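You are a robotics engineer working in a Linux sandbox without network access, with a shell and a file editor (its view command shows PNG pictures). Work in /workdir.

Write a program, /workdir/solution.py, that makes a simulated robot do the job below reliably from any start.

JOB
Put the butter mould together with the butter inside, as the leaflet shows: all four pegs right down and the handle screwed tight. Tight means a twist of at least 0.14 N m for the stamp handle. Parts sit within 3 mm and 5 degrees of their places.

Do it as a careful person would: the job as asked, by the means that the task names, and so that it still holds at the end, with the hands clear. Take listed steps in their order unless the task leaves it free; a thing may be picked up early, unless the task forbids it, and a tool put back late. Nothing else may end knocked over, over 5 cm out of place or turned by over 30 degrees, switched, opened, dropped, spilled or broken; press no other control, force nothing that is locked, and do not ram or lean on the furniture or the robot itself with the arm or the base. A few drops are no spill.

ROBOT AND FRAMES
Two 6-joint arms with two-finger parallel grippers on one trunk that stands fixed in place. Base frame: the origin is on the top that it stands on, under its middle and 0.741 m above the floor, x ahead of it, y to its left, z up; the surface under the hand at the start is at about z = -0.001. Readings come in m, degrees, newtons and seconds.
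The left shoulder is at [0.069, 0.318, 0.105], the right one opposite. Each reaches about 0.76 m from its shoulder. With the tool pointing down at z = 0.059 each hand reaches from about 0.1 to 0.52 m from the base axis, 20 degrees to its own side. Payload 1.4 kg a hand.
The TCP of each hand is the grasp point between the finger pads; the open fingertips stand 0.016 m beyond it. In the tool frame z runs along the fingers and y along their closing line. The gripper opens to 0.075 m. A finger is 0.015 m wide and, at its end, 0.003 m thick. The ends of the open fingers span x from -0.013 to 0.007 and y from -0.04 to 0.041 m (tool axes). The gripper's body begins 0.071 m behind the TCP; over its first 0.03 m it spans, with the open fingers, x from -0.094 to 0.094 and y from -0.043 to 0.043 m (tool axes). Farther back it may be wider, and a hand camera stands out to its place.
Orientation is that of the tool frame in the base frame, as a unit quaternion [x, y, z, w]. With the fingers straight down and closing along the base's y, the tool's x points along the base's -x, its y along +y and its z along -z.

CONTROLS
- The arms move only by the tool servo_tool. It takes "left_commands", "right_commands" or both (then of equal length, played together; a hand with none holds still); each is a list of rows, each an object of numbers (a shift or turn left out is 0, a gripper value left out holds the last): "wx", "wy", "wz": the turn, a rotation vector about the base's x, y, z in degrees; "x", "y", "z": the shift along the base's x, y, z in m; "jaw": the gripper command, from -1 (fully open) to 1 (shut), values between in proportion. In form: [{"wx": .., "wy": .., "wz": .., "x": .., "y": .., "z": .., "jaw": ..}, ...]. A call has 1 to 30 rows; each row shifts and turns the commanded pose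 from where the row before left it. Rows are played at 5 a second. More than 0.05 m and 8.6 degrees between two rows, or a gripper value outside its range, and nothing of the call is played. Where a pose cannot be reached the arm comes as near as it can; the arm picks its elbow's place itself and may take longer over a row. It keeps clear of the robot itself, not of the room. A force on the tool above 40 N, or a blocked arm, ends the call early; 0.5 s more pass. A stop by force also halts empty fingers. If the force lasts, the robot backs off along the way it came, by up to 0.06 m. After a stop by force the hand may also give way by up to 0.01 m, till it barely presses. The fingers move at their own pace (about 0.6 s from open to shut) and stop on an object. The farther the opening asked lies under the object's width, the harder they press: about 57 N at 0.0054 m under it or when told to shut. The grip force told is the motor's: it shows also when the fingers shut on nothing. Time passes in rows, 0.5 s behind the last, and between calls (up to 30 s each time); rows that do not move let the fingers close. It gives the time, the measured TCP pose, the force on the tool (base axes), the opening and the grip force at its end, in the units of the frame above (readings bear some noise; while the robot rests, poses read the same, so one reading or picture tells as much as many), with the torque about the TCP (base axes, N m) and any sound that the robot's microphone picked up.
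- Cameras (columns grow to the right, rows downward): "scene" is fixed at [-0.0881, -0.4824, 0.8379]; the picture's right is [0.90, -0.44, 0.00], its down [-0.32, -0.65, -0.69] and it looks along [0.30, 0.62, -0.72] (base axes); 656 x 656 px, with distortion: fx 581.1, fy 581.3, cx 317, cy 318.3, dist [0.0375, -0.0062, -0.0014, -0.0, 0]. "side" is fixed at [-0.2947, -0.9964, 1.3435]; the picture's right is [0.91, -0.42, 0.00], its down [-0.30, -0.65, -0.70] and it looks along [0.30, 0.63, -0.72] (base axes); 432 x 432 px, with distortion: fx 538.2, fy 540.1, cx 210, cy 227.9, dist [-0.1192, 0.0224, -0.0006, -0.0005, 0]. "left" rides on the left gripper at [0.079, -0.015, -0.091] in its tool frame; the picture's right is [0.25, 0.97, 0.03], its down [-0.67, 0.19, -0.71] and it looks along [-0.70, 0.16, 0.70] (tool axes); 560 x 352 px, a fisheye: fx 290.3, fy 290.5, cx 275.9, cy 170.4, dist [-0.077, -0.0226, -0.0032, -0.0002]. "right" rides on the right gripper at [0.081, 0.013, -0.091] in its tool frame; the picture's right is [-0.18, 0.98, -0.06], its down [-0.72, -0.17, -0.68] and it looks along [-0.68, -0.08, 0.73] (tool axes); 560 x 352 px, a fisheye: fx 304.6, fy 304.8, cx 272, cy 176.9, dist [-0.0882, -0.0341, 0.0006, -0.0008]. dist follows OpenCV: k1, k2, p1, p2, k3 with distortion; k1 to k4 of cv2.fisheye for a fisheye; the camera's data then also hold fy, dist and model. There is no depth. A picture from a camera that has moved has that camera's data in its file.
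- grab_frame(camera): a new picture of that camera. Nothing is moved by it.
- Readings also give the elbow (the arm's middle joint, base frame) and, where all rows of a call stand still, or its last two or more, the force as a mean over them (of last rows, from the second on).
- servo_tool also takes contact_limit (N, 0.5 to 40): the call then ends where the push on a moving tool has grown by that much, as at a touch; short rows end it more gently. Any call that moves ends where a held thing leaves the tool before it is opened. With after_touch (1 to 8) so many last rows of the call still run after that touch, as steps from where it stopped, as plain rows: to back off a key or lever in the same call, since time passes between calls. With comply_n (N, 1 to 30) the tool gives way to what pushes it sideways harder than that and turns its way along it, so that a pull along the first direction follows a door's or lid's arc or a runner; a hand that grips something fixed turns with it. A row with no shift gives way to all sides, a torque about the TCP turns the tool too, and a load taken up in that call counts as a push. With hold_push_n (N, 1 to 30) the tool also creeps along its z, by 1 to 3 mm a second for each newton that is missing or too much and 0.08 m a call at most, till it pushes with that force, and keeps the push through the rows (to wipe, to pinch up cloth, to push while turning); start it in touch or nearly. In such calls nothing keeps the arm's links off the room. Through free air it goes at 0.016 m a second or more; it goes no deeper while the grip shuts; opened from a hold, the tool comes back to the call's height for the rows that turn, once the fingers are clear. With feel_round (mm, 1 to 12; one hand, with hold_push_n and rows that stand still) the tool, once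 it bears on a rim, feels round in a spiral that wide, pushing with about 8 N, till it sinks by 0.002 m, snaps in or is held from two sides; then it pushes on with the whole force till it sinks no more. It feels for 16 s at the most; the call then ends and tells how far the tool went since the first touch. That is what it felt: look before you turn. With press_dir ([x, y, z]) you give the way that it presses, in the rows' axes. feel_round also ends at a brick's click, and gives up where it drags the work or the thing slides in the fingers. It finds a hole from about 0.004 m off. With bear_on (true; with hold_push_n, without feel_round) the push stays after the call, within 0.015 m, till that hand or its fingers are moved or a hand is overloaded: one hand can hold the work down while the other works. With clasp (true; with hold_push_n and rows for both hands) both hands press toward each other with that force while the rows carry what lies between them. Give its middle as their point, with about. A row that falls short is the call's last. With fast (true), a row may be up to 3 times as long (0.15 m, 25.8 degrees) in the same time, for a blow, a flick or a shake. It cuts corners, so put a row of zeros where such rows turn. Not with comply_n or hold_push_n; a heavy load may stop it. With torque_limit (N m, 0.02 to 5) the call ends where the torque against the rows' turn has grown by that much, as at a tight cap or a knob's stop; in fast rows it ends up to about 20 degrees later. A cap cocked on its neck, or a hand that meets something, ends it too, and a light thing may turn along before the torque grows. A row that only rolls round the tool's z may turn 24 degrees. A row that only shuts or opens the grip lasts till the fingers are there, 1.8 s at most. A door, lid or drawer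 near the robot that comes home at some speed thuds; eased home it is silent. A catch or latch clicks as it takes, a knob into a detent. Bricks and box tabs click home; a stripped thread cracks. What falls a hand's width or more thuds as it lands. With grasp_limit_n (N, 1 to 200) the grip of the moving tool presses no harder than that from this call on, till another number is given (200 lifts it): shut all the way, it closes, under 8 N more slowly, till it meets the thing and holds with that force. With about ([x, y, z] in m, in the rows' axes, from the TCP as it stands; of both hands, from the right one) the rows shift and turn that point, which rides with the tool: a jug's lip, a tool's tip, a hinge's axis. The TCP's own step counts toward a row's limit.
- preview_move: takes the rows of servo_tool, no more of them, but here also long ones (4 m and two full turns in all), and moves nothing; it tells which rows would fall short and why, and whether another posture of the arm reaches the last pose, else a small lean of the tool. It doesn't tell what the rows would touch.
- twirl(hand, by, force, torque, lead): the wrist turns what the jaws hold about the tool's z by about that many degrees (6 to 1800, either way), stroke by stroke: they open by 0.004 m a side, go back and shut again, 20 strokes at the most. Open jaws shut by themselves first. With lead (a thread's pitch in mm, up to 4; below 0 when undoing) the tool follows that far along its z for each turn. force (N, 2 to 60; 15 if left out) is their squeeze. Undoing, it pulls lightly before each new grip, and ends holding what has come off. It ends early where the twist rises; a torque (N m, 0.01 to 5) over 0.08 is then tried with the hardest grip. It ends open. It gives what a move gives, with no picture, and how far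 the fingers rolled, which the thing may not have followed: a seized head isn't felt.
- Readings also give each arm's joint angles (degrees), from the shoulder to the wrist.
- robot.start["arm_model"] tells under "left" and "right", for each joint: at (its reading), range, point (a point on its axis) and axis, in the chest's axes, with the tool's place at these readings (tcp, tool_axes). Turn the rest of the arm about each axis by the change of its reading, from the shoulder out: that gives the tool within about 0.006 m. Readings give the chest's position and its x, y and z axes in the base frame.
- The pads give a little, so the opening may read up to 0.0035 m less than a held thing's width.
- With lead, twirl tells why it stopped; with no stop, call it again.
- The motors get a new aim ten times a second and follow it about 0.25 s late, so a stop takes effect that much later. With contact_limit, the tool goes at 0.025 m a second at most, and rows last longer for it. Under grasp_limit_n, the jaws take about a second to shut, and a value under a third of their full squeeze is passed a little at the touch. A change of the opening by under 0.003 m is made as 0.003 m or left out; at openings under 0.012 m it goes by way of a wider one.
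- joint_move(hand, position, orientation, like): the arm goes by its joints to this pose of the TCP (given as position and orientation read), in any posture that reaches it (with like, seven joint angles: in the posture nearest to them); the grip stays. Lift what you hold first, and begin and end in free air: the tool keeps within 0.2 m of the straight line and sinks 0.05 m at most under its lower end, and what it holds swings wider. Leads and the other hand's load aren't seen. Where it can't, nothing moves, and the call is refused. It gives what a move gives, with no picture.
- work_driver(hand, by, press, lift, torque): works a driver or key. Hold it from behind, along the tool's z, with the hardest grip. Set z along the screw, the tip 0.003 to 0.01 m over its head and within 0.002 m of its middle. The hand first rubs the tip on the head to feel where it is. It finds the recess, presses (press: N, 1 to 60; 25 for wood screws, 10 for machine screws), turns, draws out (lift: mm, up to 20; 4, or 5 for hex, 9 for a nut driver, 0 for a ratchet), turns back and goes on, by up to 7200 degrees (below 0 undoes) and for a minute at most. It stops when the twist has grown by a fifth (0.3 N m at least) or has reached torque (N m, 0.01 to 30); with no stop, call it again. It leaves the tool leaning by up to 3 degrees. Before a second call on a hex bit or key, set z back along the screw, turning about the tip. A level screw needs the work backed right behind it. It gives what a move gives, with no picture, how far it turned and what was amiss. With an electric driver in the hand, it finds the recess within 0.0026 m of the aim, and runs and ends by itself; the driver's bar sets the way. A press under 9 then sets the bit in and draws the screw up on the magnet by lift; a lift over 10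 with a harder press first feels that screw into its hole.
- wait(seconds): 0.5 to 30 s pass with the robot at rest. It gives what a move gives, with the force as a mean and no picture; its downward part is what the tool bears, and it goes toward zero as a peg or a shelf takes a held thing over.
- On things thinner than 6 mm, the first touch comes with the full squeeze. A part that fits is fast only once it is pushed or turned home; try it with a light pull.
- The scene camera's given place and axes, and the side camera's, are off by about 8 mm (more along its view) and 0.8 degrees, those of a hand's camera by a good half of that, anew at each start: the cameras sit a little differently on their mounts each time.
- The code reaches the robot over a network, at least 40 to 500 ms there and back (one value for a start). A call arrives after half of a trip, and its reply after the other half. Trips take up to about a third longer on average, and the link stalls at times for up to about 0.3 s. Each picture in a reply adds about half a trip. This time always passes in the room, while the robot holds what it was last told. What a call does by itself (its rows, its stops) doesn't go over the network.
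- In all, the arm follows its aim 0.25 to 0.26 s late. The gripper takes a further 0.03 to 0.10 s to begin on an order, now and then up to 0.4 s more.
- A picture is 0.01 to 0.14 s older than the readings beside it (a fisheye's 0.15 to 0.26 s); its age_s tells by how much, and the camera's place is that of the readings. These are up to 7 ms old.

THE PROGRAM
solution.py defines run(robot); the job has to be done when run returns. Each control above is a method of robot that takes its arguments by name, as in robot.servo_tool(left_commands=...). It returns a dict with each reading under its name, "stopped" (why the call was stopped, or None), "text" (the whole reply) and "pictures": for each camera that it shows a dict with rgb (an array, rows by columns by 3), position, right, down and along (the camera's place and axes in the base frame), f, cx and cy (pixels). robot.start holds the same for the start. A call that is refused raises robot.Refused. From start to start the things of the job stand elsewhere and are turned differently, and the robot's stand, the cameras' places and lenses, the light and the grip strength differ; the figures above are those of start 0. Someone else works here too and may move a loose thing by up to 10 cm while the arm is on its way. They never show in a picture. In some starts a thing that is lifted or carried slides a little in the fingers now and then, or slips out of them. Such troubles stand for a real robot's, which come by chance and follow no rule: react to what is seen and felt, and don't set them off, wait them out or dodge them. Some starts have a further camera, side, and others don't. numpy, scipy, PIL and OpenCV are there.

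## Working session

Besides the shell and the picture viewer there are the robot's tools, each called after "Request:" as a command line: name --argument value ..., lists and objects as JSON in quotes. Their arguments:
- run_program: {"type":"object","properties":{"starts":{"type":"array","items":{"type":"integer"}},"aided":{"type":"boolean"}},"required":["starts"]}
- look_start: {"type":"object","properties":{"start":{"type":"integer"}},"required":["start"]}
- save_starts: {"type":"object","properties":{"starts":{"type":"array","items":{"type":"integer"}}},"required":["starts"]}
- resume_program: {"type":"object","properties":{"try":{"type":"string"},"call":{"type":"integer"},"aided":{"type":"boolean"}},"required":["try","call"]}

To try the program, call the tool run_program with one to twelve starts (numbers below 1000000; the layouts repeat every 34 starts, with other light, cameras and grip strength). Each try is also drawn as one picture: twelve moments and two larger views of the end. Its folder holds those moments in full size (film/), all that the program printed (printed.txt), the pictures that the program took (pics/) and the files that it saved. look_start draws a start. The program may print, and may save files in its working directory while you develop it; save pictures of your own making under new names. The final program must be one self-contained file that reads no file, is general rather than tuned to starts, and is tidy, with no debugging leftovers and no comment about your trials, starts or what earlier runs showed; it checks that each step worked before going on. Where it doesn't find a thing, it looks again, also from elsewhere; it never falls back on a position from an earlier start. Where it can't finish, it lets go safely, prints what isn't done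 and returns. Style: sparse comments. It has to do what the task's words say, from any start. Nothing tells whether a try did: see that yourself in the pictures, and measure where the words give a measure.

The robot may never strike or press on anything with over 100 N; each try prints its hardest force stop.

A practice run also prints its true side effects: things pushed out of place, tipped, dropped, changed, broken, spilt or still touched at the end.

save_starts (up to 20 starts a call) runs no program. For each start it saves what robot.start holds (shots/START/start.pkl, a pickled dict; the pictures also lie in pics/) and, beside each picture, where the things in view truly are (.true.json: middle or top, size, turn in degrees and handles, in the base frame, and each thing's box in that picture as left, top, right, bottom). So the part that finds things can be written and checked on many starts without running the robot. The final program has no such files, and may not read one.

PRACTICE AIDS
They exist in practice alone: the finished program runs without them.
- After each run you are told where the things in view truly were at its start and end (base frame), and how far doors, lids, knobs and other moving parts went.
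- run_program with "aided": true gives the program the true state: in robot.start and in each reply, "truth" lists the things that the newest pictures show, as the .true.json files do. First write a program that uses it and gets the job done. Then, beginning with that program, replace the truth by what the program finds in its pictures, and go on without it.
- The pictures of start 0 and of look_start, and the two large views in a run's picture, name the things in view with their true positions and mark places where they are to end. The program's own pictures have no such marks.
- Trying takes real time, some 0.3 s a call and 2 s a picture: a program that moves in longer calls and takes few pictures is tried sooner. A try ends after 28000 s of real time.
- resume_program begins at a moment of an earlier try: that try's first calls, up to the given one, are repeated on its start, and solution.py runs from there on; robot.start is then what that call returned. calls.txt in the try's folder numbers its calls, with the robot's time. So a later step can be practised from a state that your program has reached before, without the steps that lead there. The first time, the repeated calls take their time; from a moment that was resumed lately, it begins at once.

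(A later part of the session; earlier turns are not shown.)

```bash
cd /workdir && cat src/c_fit.py src/d_kin.py src/e_arm.py
```

```text
# ---------------------------------------------------------------- fitting shapes to pictures

class Node:
    """A frame in a tree that hangs from the camera. A fit may move it within its spread (mm and degrees)."""

    def __init__(self, parent, T, shape=None, spread=None, margin=0.0, traced=True):
        self.parent, self.T, self.prior = parent, T.copy(), T.copy()
        self.shape, self.margin, self.traced = shape, margin, traced
        self.spread = None if spread is None else np.maximum(np.resize(np.repeat(spread, 6 // len(spread)), 6), 1e-3)
        self.support, self.count, self.outline = 0, 0, ((), ())

    def chain(self):
        return (self.parent.chain() if self.parent else []) + [self]

    def seen(self):
        return self.parent.seen() @ self.T if self.parent else self.T


def unhidden(points, nodes, owner):
    free = np.ones(len(points), bool)
    for other in nodes:
        if other.shape and other is not owner and free.any():
            back = inv(other.seen())
            free[free] = ~other.shape.hides(back[:3, 3], apply(back, points[free]), other.margin - 0.1)
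    return free


def trace(picture, node, nodes, step=4.0):
    """The visible edge points of a node in the camera's axes."""
    T = node.seen()
    points, normals, outline, edge = node.shape.edges(inv(T)[:3, 3], step / picture.f)
    points, normals = apply(T, points), normals @ T[:3, :3].T
    keep = picture.project(points)[1]
    keep[keep] = unhidden(points[keep] - 0.6 * unit(points[keep]), nodes, node)
    return points[keep], normals[keep], outline[keep], edge[keep]


def find_edges(picture, points, normals, reach, count=4):
    """The strongest steps in colour across each edge point: offsets in pixels, and weights."""
    rays = unit(points)
    pitch = 0.5 if reach < 6 else 1.0
    across = np.arange(-reach - 2, reach + 2.1, pitch)
    lines = rays[:, None] + across[:, None] * normals[:, None] / picture.f
    along = np.cross(rays, normals)[:, None] * 1.5 / picture.f
    (before, _), (level, inside), (after, _) = [picture.sample(picture.smooth, lines + k * along) for k in (-1, 0, 1)]
    level = (before + level + after) / 3
    slope = norm(np.gradient(level, pitch, axis=1))
    a, b, c = slope[:, :-2], slope[:, 1:-1], slope[:, 2:]
    peak = (b > a) & (b >= c) & inside[:, :-2] & inside[:, 2:]
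    place = across[1:-1] + pitch * 0.5 * (a - c) / np.minimum(a - 2 * b + c, -1e-6) * peak
    contrast = ((slope - norm(after - before) / 3).clip(0) / (level.mean(-1) + 30))[:, 1:-1] * peak
    weight = contrast ** 2 / (contrast ** 2 + 0.06 ** 2) * (0.6 + contrast.clip(0, 0.4))
    best = np.argsort(-weight, 1)[:, :count]
    return np.take_along_axis(place, best, 1), np.take_along_axis(weight, best, 1)


def fit(picture, nodes, reaches=(10, 5, 3), step=4.0):
    """Moves the nodes until their edges lie on the picture's. Each node is left with its share of edges found."""
    free = [n for n in nodes if n.spread is not None]
    traced = [n for n in nodes if n.shape and n.traced]
    stiffness = np.concatenate([n.spread for n in free]) ** -2.0
    for reach in reaches:
        parts = [trace(picture, n, nodes, step) for n in traced]
        owner = np.concatenate([np.full(len(p[0]), i) for i, p in enumerate(parts)])
        points, normals, outline, edge = [np.concatenate(a) for a in zip(*parts)]
        if len(points) < 5:
            return
        places, weights = find_edges(picture, points, normals, reach)
        weights *= np.where(outline, 1, 0.6)[:, None]
        pull = normals * (picture.f / norm(points))[:, None]
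        J = np.zeros((len(points), 6 * len(free)))
        for k, node in enumerate(free):
            rows = np.isin(owner, [i for i, n in enumerate(traced) if node in n.chain()])
            T = node.seen()
            J[rows, 6 * k:6 * k + 3] = pull[rows] @ T[:3, :3]
            J[rows, 6 * k + 3:6 * k + 6] = np.cross(points[rows] - T[:3, 3], pull[rows]) @ T[:3, :3] * RAD
        home = np.concatenate([offset(n.T, n.prior) for n in free])
        d = np.zeros(len(home))
        for width in np.geomspace(reach / 2, max(reach / 6, 0.7), 8):
            miss = places - (J @ d)[:, None]
            share = weights * np.exp(-0.5 * (miss / width) ** 2)
            share /= share.sum(1, keepdims=True) + 0.15
            trust = share.sum(1) / (1 + width ** 2)
            aim = (share * places).sum(1) / (share.sum(1) + 1e-9)
            H = J.T @ (J * trust[:, None]) + np.diag(stiffness)
            d = np.linalg.solve(H, J.T @ (trust * aim) + stiffness * home)
        scatter = np.linalg.inv(H)
        for k, node in enumerate(free):
            node.T = node.T @ twist(d[6 * k:6 * k + 6])
            node.scatter = scatter[6 * k:6 * k + 6, 6 * k:6 * k + 6]
    found = (weights * (np.abs(miss) < 1.3)).max(1) > 0.2
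    for i, node in enumerate(traced):
        rows = (owner == i) & outline
        node.count, node.outline = int(rows.sum()), (points[rows], normals[rows])
        node.support = found[rows].sum() / (node.count + 1)
        rows = owner == i  #DEV
        node.dbg = (points[rows], normals[rows], edge[rows], aim[rows], share.sum(1)[rows], (J @ d)[rows], found[rows])  #DEV


# ---------------------------------------------------------------- the arms' kinematics
# Joints, alike for both arms: swing, shoulder, elbow, wrist pitch, wrist lean, roll. At zero the tool points down.

DOWN = np.diag([-1.0, 1.0, -1.0])
FOOT = {"left": np.array([60.0, 300, 105]), "right": np.array([60.0, -300, 105])}
AXES = np.array([Z, Y, Y, Y, X, Z])
LINKS = np.array([[20, 0, 0], [0, 0, 264], [245, 0, 60], [0, 0, -74], [0, 0, 0], [-44, 0, -166.3]])
MASSES = np.array([0, 1.3, 1.0, 0.45, 0.35, 0.8])
LOW = np.array([-140, -80, -69, -176, -86, -116.0])
HIGH = np.array([140, 116, 83, -3.5, 86, 116.0])


def spin(axis, degrees):
    K = np.cross(np.eye(3), axis)
    a = np.asarray(degrees)[..., None, None] * RAD
    return np.eye(3) + np.sin(a) * K + (1 - np.cos(a)) * (K @ K)


def skeleton(hand, q):
    """The poses of the links' far ends, for any array of joint angles."""
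    R, p = np.eye(3), FOOT[hand]
    links = np.zeros(q.shape + (4, 4))
    for i in range(6):
        R = R @ spin(AXES[i], q[..., i])
        p = p + R @ LINKS[i]
        links[..., i, :3, :3], links[..., i, :3, 3], links[..., i, 3, 3] = R, p, 1
    return links


def forward(hand, q):
    return skeleton(hand, q)[..., 5, :, :] @ pose(R=DOWN)


def joint_lines(hand, q):
    """Each joint's place and axis, and the middle of the link that it carries."""
    links = skeleton(hand, q)
    spans, axes = [np.einsum("...ij,...j->...i", links[..., :3, :3], v) for v in (LINKS, AXES)]
    return links[..., :3, 3] - spans, axes, links[..., :3, 3] - spans / 2


def weight_torques(hand, q):
    places, axes, middles = joint_lines(hand, q)
    beyond = np.triu(np.tile(MASSES, (6, 1)))
    moment = beyond @ middles - beyond.sum(1)[:, None] * places
    return (np.cross(moment, -9.81e-3 * Z) * axes).sum(-1)


def inverse(hand, T):
    R = T[..., :3, :3] @ DOWN
    wrist = T[..., :3, 3] - R @ LINKS[5] - FOOT[hand]
    swing = np.arctan2(wrist[..., 1], wrist[..., 0])
    R = spin(Z, -swing / RAD) @ R
    pitch = np.arctan2(R[..., 0, 2], R[..., 2, 2])
    lean = -np.arcsin(R[..., 1, 2].clip(-1, 1))
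    roll = np.arctan2(R[..., 1, 0], R[..., 1, 1])
    out = norm(wrist[..., :2]) - LINKS[3, 2] * np.sin(pitch) - LINKS[0, 0]
    up = wrist[..., 2] - LINKS[3, 2] * np.cos(pitch)
    a, b, c = norm(LINKS[1]), norm(LINKS[2]), np.hypot(out, up)
    shoulder = np.arctan2(out, up) - np.arccos(np.clip((a * a + c * c - b * b) / (2 * a * c), -1, 1))
    elbow = np.arccos(np.clip((c * c - a * a - b * b) / (2 * a * b), -1, 1)) - np.arctan2(LINKS[2, 0], LINKS[2, 2])
    return np.stack([swing, shoulder, elbow, pitch - shoulder - elbow, lean, roll], -1) / RAD


# ---------------------------------------------------------------- one arm

LAG = np.array([0.4, 0.95, 0.9, 0.75, 0.75, 0.65])  # a moving joint trails its command by this much
BREAKAWAY = np.array([0.5, 1.0, 1.0, 0.85, 0.8, 0.6])
PLAY = np.array([0.17, 0.06, 0.02, 0.02, 0.05, 0.04])
MOST_LEAD = np.array([1, 1, 1, 5, 5, 2])
STIFFNESS = np.array([80, 80, 80, 10, 10, 10]) * RAD
REST = np.array([0, 25.4, -16.3, -8.4, 0, 0])  # the posture in which the position reads true

# An arm's errors by row: joint zeros, sag per N m, sine and cosine terms, foot, tool, reading at rest.
ERROR_MEAN = np.array([[0, 0, 0, 0, 0, 0], [0, 0.03, 0.02, 0.23, 0.05, 0], [0, 0, 0, 0, 0, 0], [0, 0, 0, 0, 0, 0],
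                       [0, 0, 5, 0, -0.5, 0], [0, 0, 0, 0, 0, 0], [0, 0, -5, 0, 0, 0]])
ERROR_SPREAD = np.array([[1, 1.5, 1.5, 4, 4, 4], [0, 0.05, 0.05, 0.15, 0.15, 0], [0.7] * 6, [0.7] * 6,
                         [2, 2, 6, 0.5, 0.6, 0], [0.6, 0.6, 0.6, 0.2, 0.2, 0.2], [2, 2, 6, 0, 0, 0]])

# Balls (x, y, z, radius) that cover a finger, the rest of the hand, and the links by their number.
FINGER_BALLS = np.array([(2.5, 1, 12, 3), (-5.5, 1.5, 10, 3), (1, 2.5, 2, 4.5), (-12, 3, 2, 4), (0, 4, -11, 5.5),
                         (-21, 4, -7, 4.5), (-30, 6, -17, 6), (-3, 8, -30, 9), (-41, 9, -31, 9), (-55, 13, -48, 12),
                         (-85, 13, -60, 12), (-6, 13, -56, 12), (-30, 13, -52, 12)])
HAND_BALLS = np.array([(x, y, -84, 25) for x in (-18, -70) for y in (-40, 0, 40)]
                      + [(-44, 0, -115, 36), (-44, 0, -160, 38), (10, 0, -118, 14), (45, 0, -110, 16)])
LINK_BALLS = [(3, (68, 0, 0), 46), (3, (0, 0, 74), 48), (2, (-70, 0, 0), 42), (2, (-140, 0, 0), 42),
              (2, (-200, 0, -10), 50), (1, (0, 0, 0), 52), (1, (0, 0, -70), 42), (1, (0, 0, -130), 36),
              (1, (0, 0, -190), 40), (0, (0, 0, 0), 48), (0, (-20, 0, -60), 48)]


class Trouble(Exception):
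    pass


class Lost(Trouble):
    def __init__(self, thing):
        super().__init__(f"the {thing.kind} is not where it was")
        self.thing = thing


def true_pose(hand, errors, q):
    zero, sag, sine, cosine, foot, tool, _ = errors
    q = q + zero + sag * weight_torques(hand, q) + sine * np.sin(q * RAD) + cosine * (np.cos(q * RAD) - 1)
    return pose(FOOT[hand]) @ twist(foot) @ pose(-FOOT[hand]) @ forward(hand, q) @ twist(tool)


def reading_shift(hand, errors):
    return (true_pose(hand, errors, REST) - forward(hand, REST))[:3, 3] + errors[6, :3]


class Arm:
    """Poses are in the base frame, shifted so that the table's top is at z = 0."""

    def __init__(self, robot, hand):
        self.robot, self.hand = robot, hand
        self.outward = 1 if hand == "left" else -1
        self.errors = ERROR_MEAN
        self.slack = pose()  # what the latest picture adds to the model
        self.way = np.zeros(6)  # where each joint stands in its play
        self.doubt = np.full(6, 0.1)  # variance of the command as it is known here
        self.load = self.grip_width = 0.0
        self.held = self.mount = None
        self.note(robot.start)
        self.command = self.read

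    def note(self, reply):
        self.reply = reply
        position, orientation, width = [reply[f"{self.hand}_{name}"] for name in ("position", "orientation", "width")]
        self.read = pose(np.multiply(position, 1000), Rotation.from_quat(orientation).as_matrix())
        self.width = width * 1000
        self.shift = reading_shift(self.hand, self.errors)
        self.motors = self.angles(self.read)

    def angles(self, read):
        return inverse(self.hand, pose(-self.shift) @ read)

    @property
    def q(self):
        return self.motors - PLAY * self.way

    def place(self, q):
        return self.slack @ true_pose(self.hand, self.errors, q)

    def world(self):
        return self.place(self.q)

    def solve(self, T):
        q = wanted = inverse(self.hand, T)
        for _ in range(4):
            q = q + wanted - inverse(self.hand, self.place(q))
        return q

    def reach(self, T):
        """Like solve, but leans the tool outward where the wrist cannot bend far enough."""
        T = T.copy()
        q = self.solve(T)
        for _ in range(6):
            excess = (q[..., 3] - HIGH[3] + 0.5).clip(0, 20)
            if excess.max() < 0.2:
                break
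            T[..., :3, :3] = spin(Z, q[..., 0]) @ spin(Y, -excess) @ spin(Z, -q[..., 0]) @ T[..., :3, :3]
            q = self.solve(T)
        return q

    def jacobian(self, tip):
        """Motion of a point of the tool for one degree of each joint."""
        places, axes, _ = joint_lines(self.hand, self.q + self.errors[0])
        return np.vstack([np.cross(axes, apply(self.world(), tip) - places).T * RAD, axes.T])

    def strain(self, force):
        """How far the command has to lead the joints for the tool to exert a force."""
        return force @ self.jacobian(PAD)[:3] / RAD / 1000 / STIFFNESS

    def balls(self, q, width):
        fingers = [(FINGER_BALLS + (0, width / 2, 0, 0)) * (1, side, 1, 1) for side in SIGNS]
        local = np.vstack(fingers + [HAND_BALLS, np.r_[apply(self.mount, -8 * Z), 20]])
        tool = self.place(q)
        links = skeleton(self.hand, q + self.errors[0])
        centres = [local[:, :3] @ tool[:, :3, :3].swapaxes(1, 2) + tool[:, None, :3, 3]]
        centres += [(links[:, i, :3] @ np.r_[at, 1])[:, None] for i, at, _ in LINK_BALLS]
        return np.concatenate(centres, 1), np.r_[local[:, 3], [r for *_, r in LINK_BALLS]]

    def cargo(self):
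        return apply(self.held.T, self.held.shape.outposts) if self.held else None

    def calibrate(self, sightings, board, spread):
        """Fits the errors to tool poses seen from the board. Returns the board's pose and the worst misfit."""
        reads, ways, seen, weights = [np.array(a) for a in zip(*sightings)]

        def unpack(x):
            return ERROR_MEAN + ERROR_SPREAD * x[3:].reshape(-1, 6), board @ flat(*x[:2] * spread, 0, x[2] * spread / 5)

        def misfit(x):
            errors, placed = unpack(x)
            q = inverse(self.hand, pose(-reading_shift(self.hand, errors)) @ reads) - PLAY * ways
            D = np.linalg.inv(placed @ seen) @ true_pose(self.hand, errors, q)
            return np.r_[np.einsum("nij,nj->ni", weights, np.c_[D[:, :3, 3], rotvec(D[:, :3, :3])]).ravel(), x]

        result = least_squares(misfit, np.zeros(3 + ERROR_MEAN.size), method="lm", ftol=1e-3)
        self.errors, board = unpack(result.x)
        self.slack = pose()
        self.note(self.reply)
        return board, norm(result.fun[:6 * len(reads)].reshape(-1, 6)).max()

    def servo(self, rows, **options):
        before = self.motors
        self.note(self.robot.servo_tool(**{f"{self.hand}_commands": rows}, **options))
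        self.way = (self.way + (self.motors - before) / 0.17).clip(-1, 1)
        done = not self.reply["stopped"] and "short" not in self.reply["text"]
        if not done:
            self.command, self.doubt = self.read, np.full(6, 4.0)
        if self.held and self.width < self.grip_width / 2:
            raise Lost(self.let_go())
        return done

    def play(self, joints, **options):
        """Commands these joint angles, a row each. Tells whether all were played."""
        rows, poses = [], [self.command]
        for T in pose(self.shift) @ forward(self.hand, np.clip(joints, LOW - 1, HIGH + 1)):
            step = np.r_[T[:3, 3] - poses[-1][:3, 3], rotvec(T[:3, :3] @ poses[-1][:3, :3].T)]
            count = int(max(norm(step[:3]) / 48, norm(step[3:]) / 8.4)) + 1
            step /= count
            for rest in range(count - 1, -1, -1):
                rows.append(dict(zip(("x", "y", "z", "wx", "wy", "wz"), np.r_[step[:3] / 1000, step[3:]].tolist())))
                poses.append(pose(T[:3, 3] - rest * step[:3], rot(-rest * step[3:]) @ T[:3, :3]))
        for first in range(0, len(rows), 30):
            self.command = poses[min(first + 30, len(rows))]
            if not self.servo(rows[first:first + 30], **options):
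                return False
        return True

    def follow(self, path, pace=30.0, free=True, urge=0.0, **options):
        """Moves through joint angles at pace mm a row, leading each joint by its friction."""
        corners = np.vstack([self.q, path])
        tools = forward(self.hand, corners)
        steps = []
        for a, b, A, B in zip(corners, corners[1:], tools, tools[1:]):
            d = offset(A, B)
            count = int(max(norm(d[:3]), 4.2 * norm(d[3:]), 4.2 * abs(b - a).max()) / pace) + 1
            steps += list(np.linspace(a, b, count + 1)[1:])
        anchor, lead, run, joints = corners[0], np.zeros(6), np.zeros(6), []
        for q in steps:
            moved = (q - anchor) * (abs(q - anchor) > 0.12)
            run = np.where(moved * run < 0, 0, run) + moved
            anchor, lead = anchor + moved, np.sign(run) * (LAG + PLAY)
            joints += [q + lead] if joints else [corners[0] + lead, q + lead]
        carry = self.strain(Z * self.load)
        if not self.play(np.array(joints + joints[-1:]) + carry + urge, **options):
            return False
        self.way = np.where(abs(run) > 0.8, np.sign(run), self.way)
        if free:
            surplus = self.angles(self.command) - self.motors - np.sign(run) * LAG - carry
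            gain = self.doubt / (self.doubt + 0.06) * (abs(run) > 1.5 + 2 * np.sqrt(self.doubt))
            self.command = pose(self.shift) @ forward(self.hand, self.angles(self.command) - gain * surplus)
            self.doubt = self.doubt * (1 - gain) + 0.001
            self.surplus = surplus * (gain > 0)  #DEV
        return True

    def line(self, goal, pace=6.0, free=True):
        start = self.world()
        d = offset(start, goal)
        shares = np.linspace(0, 1, int(max(norm(d[:3]), 3 * norm(d[3:])) / pace * 1.1) + 2)[1:]
        return self.follow(self.reach(np.array([start @ twist(d * s) for s in shares])), 1.5 * pace, free)

    def push(self, goal, pace, patience):
        """Works toward a pose in touch with things. Joints that fall behind are led farther."""
        start, urge = self.world(), np.zeros(6)
        d, way = offset(start, goal), unit((goal - start)[:3, 3])
        for share in np.linspace(0, 1, int(norm(d[:3]) / pace) + 2)[1:]:
            aim = start @ twist(d * share)
            q = self.solve(aim)
            for _ in range(patience):
                if not self.follow([q], 3, False, urge):
                    return False
                urge = (urge + 0.8 * (q - self.q) * (abs(q - self.q) > 0.3)).clip(-MOST_LEAD, MOST_LEAD)
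                log("  push", self.miss(aim, PAD), urge, self.reply[self.hand + "_force"])  #DEV
                if (aim - self.world())[:3, 3] @ way < 2.2:
                    break
            else:
                return False
        return True

    def dip(self, tip, depth):
        """The turn of the shoulder that lowers a point of the tool. One joint alone moves it smoothly."""
        return np.eye(6)[1] * depth / -self.jacobian(tip)[2, 1]

    def step(self, change):
        """Turns some joints by a little. The others are left unstrained, so that their friction holds them."""
        way = np.sign(change)
        aim = np.where(way != 0, self.q + change + way * (BREAKAWAY + PLAY), self.motors)
        aim = aim + self.strain(Z * self.load)
        return self.play(np.array([(self.angles(self.command) + aim) / 2, aim, aim, aim]))

    def miss(self, goal, tip):
        T = self.world()
        return np.r_[apply(goal, tip) - apply(T, tip), rotvec(goal[:3, :3] @ T[:3, :3].T)]

    def settle(self, goal, tolerance, tip=(0, 0, 0), axes=np.eye(3), tries=8):
        """Brings a point of the tool within a tolerance along and about some axes, moving as few joints as will do."""
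        scale = np.kron(np.eye(2), axes.T) / np.asarray(tolerance, float)[:, None]
        for _ in range(tries):
            miss, J = scale @ self.miss(goal, tip), scale @ self.jacobian(tip)
            if abs(miss).max() < 1:
                return True
            options = []
            for chosen in list(itertools.product((0, 1), repeat=6))[1:]:
                A = J * chosen
                change = np.linalg.solve(A.T @ A + 0.02 * np.eye(6), A.T @ miss)
                change = np.clip(change, LOW - self.q, HIGH - self.q) * chosen
                options.append((norm(miss - A @ change) ** 2 + 0.15 ** 2 * (A * A).sum(), change))
            if not self.step(min(options, key=lambda option: option[0])[1]):
                break
        return abs(scale @ self.miss(goal, tip)).max() < 1

    def open(self, width=75.0):
        self.servo([{"jaw": float(np.clip(1 - width / 37.5, -1, 1))}] * 2)

    def grip(self, force=200):
        self.servo([{"jaw": 1.0}] * 4, grasp_limit_n=force)
        self.grip_width = self.width

    def let_go(self):
        part, self.held, self.load = self.held, None, 0.0
        part.rest(None, part.world())
        return part
```

```bash
cd /workdir && cat src/g_scene.py src/h_search.py
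```

```text
# ---------------------------------------------------------------- the things on the table

POLE = Shape([lathe([(52, 0), (52, 38), (34, 80)]), Solid(np.vstack([ring(22, 70), ring(22, 600, -190)]))])


def level(shift, yaw, give=0.0):
    """Spread of a thing that stands on a level face."""
    return shift, shift, give, give, give, yaw


class Thing:
    """T is its pose on what carries it: another thing, an arm, or the table (None)."""

    def __init__(self, kind, T, parent=None, spread=None):
        self.kind, self.shape = kind, SHAPES[kind]
        self.rest(parent, T, spread)

    def rest(self, parent, T, spread=None):
        """From now on the thing is expected within a spread of this pose."""
        self.parent, self.T, self.expected, self.spread = parent, T, T, spread

    def world(self):
        return self.parent.world() @ self.T if self.parent else self.T

    def centre(self):
        return apply(self.world(), self.shape.centre)

    def root(self):
        return self.parent.root() if isinstance(self.parent, Thing) else self


class View:
    """A picture, and how the arms stood when it was taken."""

    def __init__(self, data, arms, arm=None):
        self.picture, self.arm = Picture(data), arm
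        if arm:
            self.read, self.way, self.width, self.slack = arm.read, arm.way, arm.width, arm.slack
        else:
            self.slack = pose(Z * ERROR_MEAN[4, 2])
        self.postures = [(a, a.q, a.width) for a in arms]
        self.paints = None

    def mount(self):
        return self.arm.mount if self.arm else pose()

    def unslacked(self):
        if not self.arm:
            return self.picture.pose
        return true_pose(self.arm.hand, self.arm.errors, self.arm.angles(self.read) - PLAY * self.way)

    def eye(self):
        return self.slack @ self.unslacked() @ self.mount()


def gripper(tool, width, traced=False):
    fingers = [Node(tool, pose(Y * s * width / 2), FINGERS[s], margin=0 if traced else 1.2, traced=traced) for s in SIGNS]
    return [tool, Node(tool, pose(), PALM, traced=False)] + fingers


class Match:
    """Fits the things named in spreads to a view, starting from guesses. The other things only hide them."""

    def __init__(self, view, things, spreads, doubt, reaches, guesses=()):
        self.view, self.spreads = view, spreads
        tool = Node(None, inv(view.mount()))
        self.slack = Node(tool, pose(), spread=doubt)
        self.nodes = {view.arm: tool, None: Node(self.slack, inv(view.slack @ view.unslacked()))}
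        pivots = [self.slack]

        def node(thing):
            if thing not in self.nodes:
                if isinstance(thing, Arm):
                    self.nodes[thing] = Node(node(None), thing.world())
                else:
                    T = guesses[thing] if thing in guesses else thing.T
                    about = pose(PAD if thing.parent is view.arm is not None else apply(T, thing.shape.centre))
                    pivots.append(Node(node(thing.parent), about, spread=spreads.get(thing)))
                    if thing.parent and thing not in guesses:
                        pivots[-1].prior = thing.expected @ inv(T) @ about
                    self.nodes[thing] = Node(pivots[-1], inv(about) @ T, thing.shape, margin=2 * (thing not in spreads),
                                             traced=thing in spreads)
            return self.nodes[thing]

        shapes = [node(t) for t in things] + (gripper(tool, view.width) if view.arm else [])
        fit(view.picture, pivots + shapes, reaches)

    def pose(self, thing):
        return self.nodes[thing].parent.T @ self.nodes[thing].T

    def support(self, *things):
        """The share of the things' outlines that the picture shows."""
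        nodes = [self.nodes[t] for t in things]
        return sum(n.support * (n.count + 1) for n in nodes) / (sum(n.count for n in nodes) + 4)

    def colour(self, thing):
        """The share of a thing's rim that has its paint."""
        picture = self.view.picture
        points, normals = self.nodes[thing].outline
        if not len(points):
            return 0.0
        u, v = picture.project(unit(points) - 2.5 * normals / picture.f)[0].round().astype(int).T
        shares = paint_shares(self.view)[thing.shape.solids[0].paint]
        return float(shares[v.clip(0, shares.shape[0] - 1), u.clip(0, shares.shape[1] - 1)].mean())

    def tool(self):
        return inv(self.slack.T @ self.nodes[None].T)

    def accept(self):
        for thing in self.spreads:
            thing.T = self.pose(thing)
        self.view.slack = self.tool() @ inv(self.view.unslacked())


class Scene:
    def __init__(self, robot):
        self.robot = robot
        self.arms = [Arm(robot, hand) for hand in HANDS]
        self.things = []
        self.random = np.random.default_rng(0)
        for arm in self.arms:
            data = robot.start["pictures"].get(arm.hand) or robot.grab_frame(camera=arm.hand)["pictures"][arm.hand]
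            arm.mount = inv(arm.read) @ Picture(data).pose

    def view(self, camera):
        arm = next((a for a in self.arms if a.hand == camera), None)
        return View(self.robot.grab_frame(camera=camera)["pictures"][camera], self.arms, arm)

    def family(self, root):
        return sorted((t for t in self.things if t.root() is root), key=lambda t: t is not root)

    def distance(self, points, ignore=(), table=True):
        """How far points are from the table and from what stands on it."""
        result = np.minimum(points[..., 2] + 130 * (not table), 130)
        standing = [(t.shape, t.world()) for t in self.things if t not in ignore and not isinstance(t.parent, Arm)]
        for shape, T in standing + [(POLE, pose())]:
            local = apply(inv(T), points)
            near = norm(local - local.clip(shape.points.min(0), shape.points.max(0))) < result
            result[near] = np.minimum(result[near], shape.gap(local[near]))
        return result

    def clearance(self, arm, q, width, ignore=(), load=None, alone=False):
        """The least room round the arm, and round points that it carries, in each posture."""
        centres, radii = arm.balls(q, width)
        room = (self.distance(centres[:, :-2], ignore) - radii[:-2]).min(1)
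        if not alone:
            other = self.arms[arm is self.arms[0]]
            far, far_radii = other.balls(other.q[None], other.width)
            room = np.minimum(room, (norm(centres[:, :, None] - far) - radii[:, None] - far_radii).min((1, 2)))
        hand = slice(0, -len(LINK_BALLS))
        own = norm(centres[:, hand, None] - centres[:, None, -5:]) - radii[hand, None] - radii[-5:]
        room = np.minimum(room, own.min((1, 2)))
        if load is not None:
            points = np.array([apply(T, load) for T in arm.place(q)])
            own = norm(points[:, :, None] - centres[:, None, -5:]) - radii[-5:]
            room = np.min([room, self.distance(points, ignore).min(1), own.min((1, 2))], 0)
        return room

    def route(self, arm, goal, margin=25):
        """Joint angles that lead to the goal with room to spare, or None."""
        def raised(q, by):
            return np.clip(q + (0, -by, 0, by, 0, 0), np.minimum(LOW, q), np.maximum(HIGH - 1, q))

        def tucked(q):
            return np.array([q[0], -12, -12, -6, 0, q[5]])

        start = arm.q
        lifts = sorted(itertools.product((0, 7, 15, 28), repeat=2), key=sum)
        paths = [[start, raised(start, a), raised(goal, b), goal] for a, b in lifts]
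        paths += [[*path[:2], tucked(start), tucked(goal), *path[2:]] for path in paths]
        best, chosen = -0.6 * margin, None
        for path in paths:
            q = np.vstack([np.linspace(a, b, int(abs(b - a).max() / 3) + 2) for a, b in zip(path, path[1:])])
            room = self.clearance(arm, q, arm.width, load=arm.cargo())
            gone = np.r_[0, np.cumsum(abs(np.diff(q, axis=0)).max(1))]
            needed = np.minimum(np.minimum(room[0] + 0.5 * gone, room[-1] + 0.5 * (gone[-1] - gone)) - 2, margin)
            spare = (room - needed).min()
            if spare > best and room.min() > min(room[0], room[-1], 8) - 2:
                best, chosen = spare, np.array(path[1:])
            if spare >= 0:
                break
        return chosen

    def travel(self, arm, goal, margin=25):
        path = self.route(arm, goal, margin)
        if path is None:
            raise Trouble("no free way for the arm")
        done = arm.follow(path, 22 if arm.held else 32)
        arm.slack = pose()
        if not done:
            raise Trouble("the arm was stopped on its way")

    def park(self, arm):
        goal = np.array([65 * arm.outward, -25, 0, -6, 0, 0])
        if abs(arm.q - goal).max() > 5:
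            self.travel(arm, goal)

    def viewpoints(self, arm, target, near, count):
        """Postures from which the hand's camera sees a point past the fingers, the close and steep ones first."""
        q = self.random.uniform((-120, -40, -62, -90, -45, -110), (120, 70, 50, -6, 45, 110), (40000, 6))
        tools = forward(arm.hand, q + arm.errors[0])
        rays = target - (tools @ arm.mount)[:, :3, 3]
        ahead = (unit(rays) * (tools[:, :3, :3] @ unit(np.array([-0.55, 0, 1])))).sum(1)
        merit = -norm(rays) - 400 * unit(rays)[:, 2]
        good = (ahead > 0.975) & (norm(rays) > near) & (unit(rays)[:, 2] < -0.45) & (tools[:, 2, 3] > 140)
        q = q[good][np.argsort(-merit[good])][:3 * count]
        return q[self.clearance(arm, q, 75, load=arm.cargo()) > 55][:count] if len(q) else q


# ---------------------------------------------------------------- finding things by colour and outline

# Mean and spread of (log red/green, log green/blue, log green), and how far each follows the table's tint.
PAINTS = {
    "table": ((-0.26, 0.18, 4.65), (0.06, 0.05, 0.4), 1.0),
    "pale": ((0.05, 0.31, 5.0), (0.07, 0.11, 0.4), 0.5),
    "red": ((0.34, 0.41, 4.2), (0.11, 0.14, 0.5), 0.4),
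    "dark": ((0.15, 0.25, 3.45), (0.1, 0.14, 0.5), 0.4),
    "white": ((-0.02, 0.06, 5.35), (0.05, 0.06, 0.25), 0.4),
    "black": ((-0.05, -0.02, 3.9), (0.07, 0.09, 0.6), 0.4),
}


def paint_shares(view):
    """For each pixel, how likely each paint is."""
    if view.paints is None:
        red, green, blue = np.log(view.picture.smooth + 12).transpose(2, 0, 1)
        tint = np.dstack([red - green, green - blue, green])
        grid = np.mgrid[0:720:12, -700:700:12, 0:1].reshape(3, 1, -1).T
        samples, inside = view.picture.sample(tint, apply(inv(view.eye()), grid))
        samples = samples[inside & (samples[..., 0] < -0.1) & (samples[..., 1] > -0.02) & (samples[..., 2] > 3.9)]
        cast = np.median(samples, 0) - PAINTS["table"][0] if len(samples) > 20 else np.zeros(3)
        odds = np.dstack([(1 + norm((tint - mean - follows * cast) / spread) ** 2 / 8) ** -5.5 / np.prod(spread)
                          for mean, spread, follows in PAINTS.values()])
        share = dict(zip(PAINTS, (odds / odds.sum(-1, keepdims=True)).transpose(2, 0, 1)))
        share["brown"] = share["pale"] + share["red"]
        darker = (cv2.morphologyEx(blue, cv2.MORPH_CLOSE, np.ones((61, 61))) - blue - 0.1) * 4
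        share["print"] = (share["brown"] + share["dark"]) * darker.clip(0, 1)
        share["paper"] = (share["white"] + share["pale"]) * (1 - darker.clip(0, 1))
        view.paints = {paint: values.astype(np.float16) for paint, values in share.items()}
    return view.paints


def fill(image, corners, value):
    cv2.fillConvexPoly(image, cv2.convexHull((corners * 8).clip(-3e4, 3e4).astype(np.int32)), value, shift=3)


def unexplained(view, things, paints):
    """The shares of some paints, less what these things and the arms account for."""
    picture, back = view.picture, inv(view.eye())
    masks = np.ones((len(paints),) + picture.rgb.shape[:2], np.uint8)
    for thing in things:
        for solid in thing.shape.solids:
            points = np.vstack([solid.points, solid.points[solid.ends].mean(1)])
            pixels, inside = picture.project(apply(back @ thing.world(), points))
            for mask, paint in zip(masks[1:], paints[1:]):
                if inside.any() and (paint == solid.paint or thing.kind == "leaflet"):
                    fill(mask, pixels, 0)
    for arm, q, width in view.postures:
        if arm is not view.arm:
            centres, radii = arm.balls(q[None], width)
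            for centre, radius in zip(apply(back, centres[0]), radii):
                pixel, inside = picture.project(centre)
                for mask in masks[1:] if inside else ():
                    cv2.circle(mask, pixel.astype(int).tolist(), int(picture.f * radius / norm(centre)), 0, -1)
    for node in gripper(Node(None, inv(view.mount())), view.width)[1:] if view.arm else ():
        for solid, mask in itertools.product(node.shape.solids, masks):
            fill(mask, picture.project(apply(node.seen(), solid.points))[0], 0)
    masks = cv2.erode(np.dstack(masks), np.ones((5, 5), np.uint8))
    return np.dstack([paint_shares(view)[paint] for paint in paints]).astype(np.float32) * masks


def proposals(view, family, others, spots, yaws, tile=150):
    """Slides the painted silhouette of a family over tiles of the table. Gives (score, move), the best first."""
    solids = [(apply(t.world(), s.points), s.paint) for t in family for s in t.shape.solids]
    points = np.vstack([p for p, _ in solids])
    middle = (points.min(0) + points.max(0)) / 2
    radius = norm(points - middle).max()
    centres = np.array([p.mean(0) for p, _ in solids])
    prints = [(apply(family[0].T, corners), "print") for corners in PRINTS if family[0].kind == "leaflet"]
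    paints = ["table"] + sorted({paint for _, paint in solids + prints})
    shares, eye, pitch = unexplained(view, others, paints), view.eye(), max(radius / 24, 2.5)
    found = []
    for spot in np.c_[spots, np.full(len(spots), middle[2])]:
        above = eye[:3, 3] - spot
        if above[2] < max(0.3 * norm(above), points[:, 2].max() - middle[2] + 25):
            continue
        half = int(min(radius * norm(above) / above[2], 1.6 * radius) / pitch) + 4
        span = np.arange(-half - int(tile / 2 / pitch) - 1, half + int(tile / 2 / pitch) + 2) * pitch
        plane = np.dstack([*np.meshgrid(span, span), np.zeros((len(span),) * 2)]) + spot
        patch, inside = view.picture.sample(shares, apply(inv(eye), plane))
        patch *= inside[..., None]
        if (patch[half:-half, half:-half, 1:].sum(-1) > 0.5).sum() < 12:
            continue
        for yaw in yaws:
            turned = turn(Z * yaw) @ pose(-middle)
            label = np.zeros((2 * half + 1,) * 2, np.uint8)
            order = np.argsort(2 * centres[:, 2] - norm(apply(turned, centres) - above))
            for p, paint in [solids[i] for i in order] + prints:
                p = apply(turned, p)
                shadow = above[:2] + (p - above)[:, :2] * above[2] / (above[2] - p[:, 2:])
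                fill(label, shadow / pitch + half, paints.index(paint))
            body = label > 0
            rim = (cv2.dilate(label, np.ones((7, 7), np.uint8)) > 0) & ~body
            body, rim = body / body.sum(), rim / (rim.sum() + 1)
            template = np.dstack([0.2 * rim - body] + [body * (0.3 + 0.7 * (label == k)) - rim for k in range(1, len(paints))])
            if prints:
                paper, printed = [(label == k) / ((label == k).sum() + 1) for k in (1, 2)]
                template = np.dstack([template[..., 0], 0.5 * paper - 0.3 * printed - 0.1 * rim, 0.8 * (printed - paper)])
            _, score, _, (u, v) = cv2.minMaxLoc(cv2.matchTemplate(patch, template.astype(np.float32), cv2.TM_CCORR))
            found.append((score, pose(spot + (span[u + half], span[v + half], 0)) @ turned))
    return sorted(found, key=lambda item: -item[0])
```

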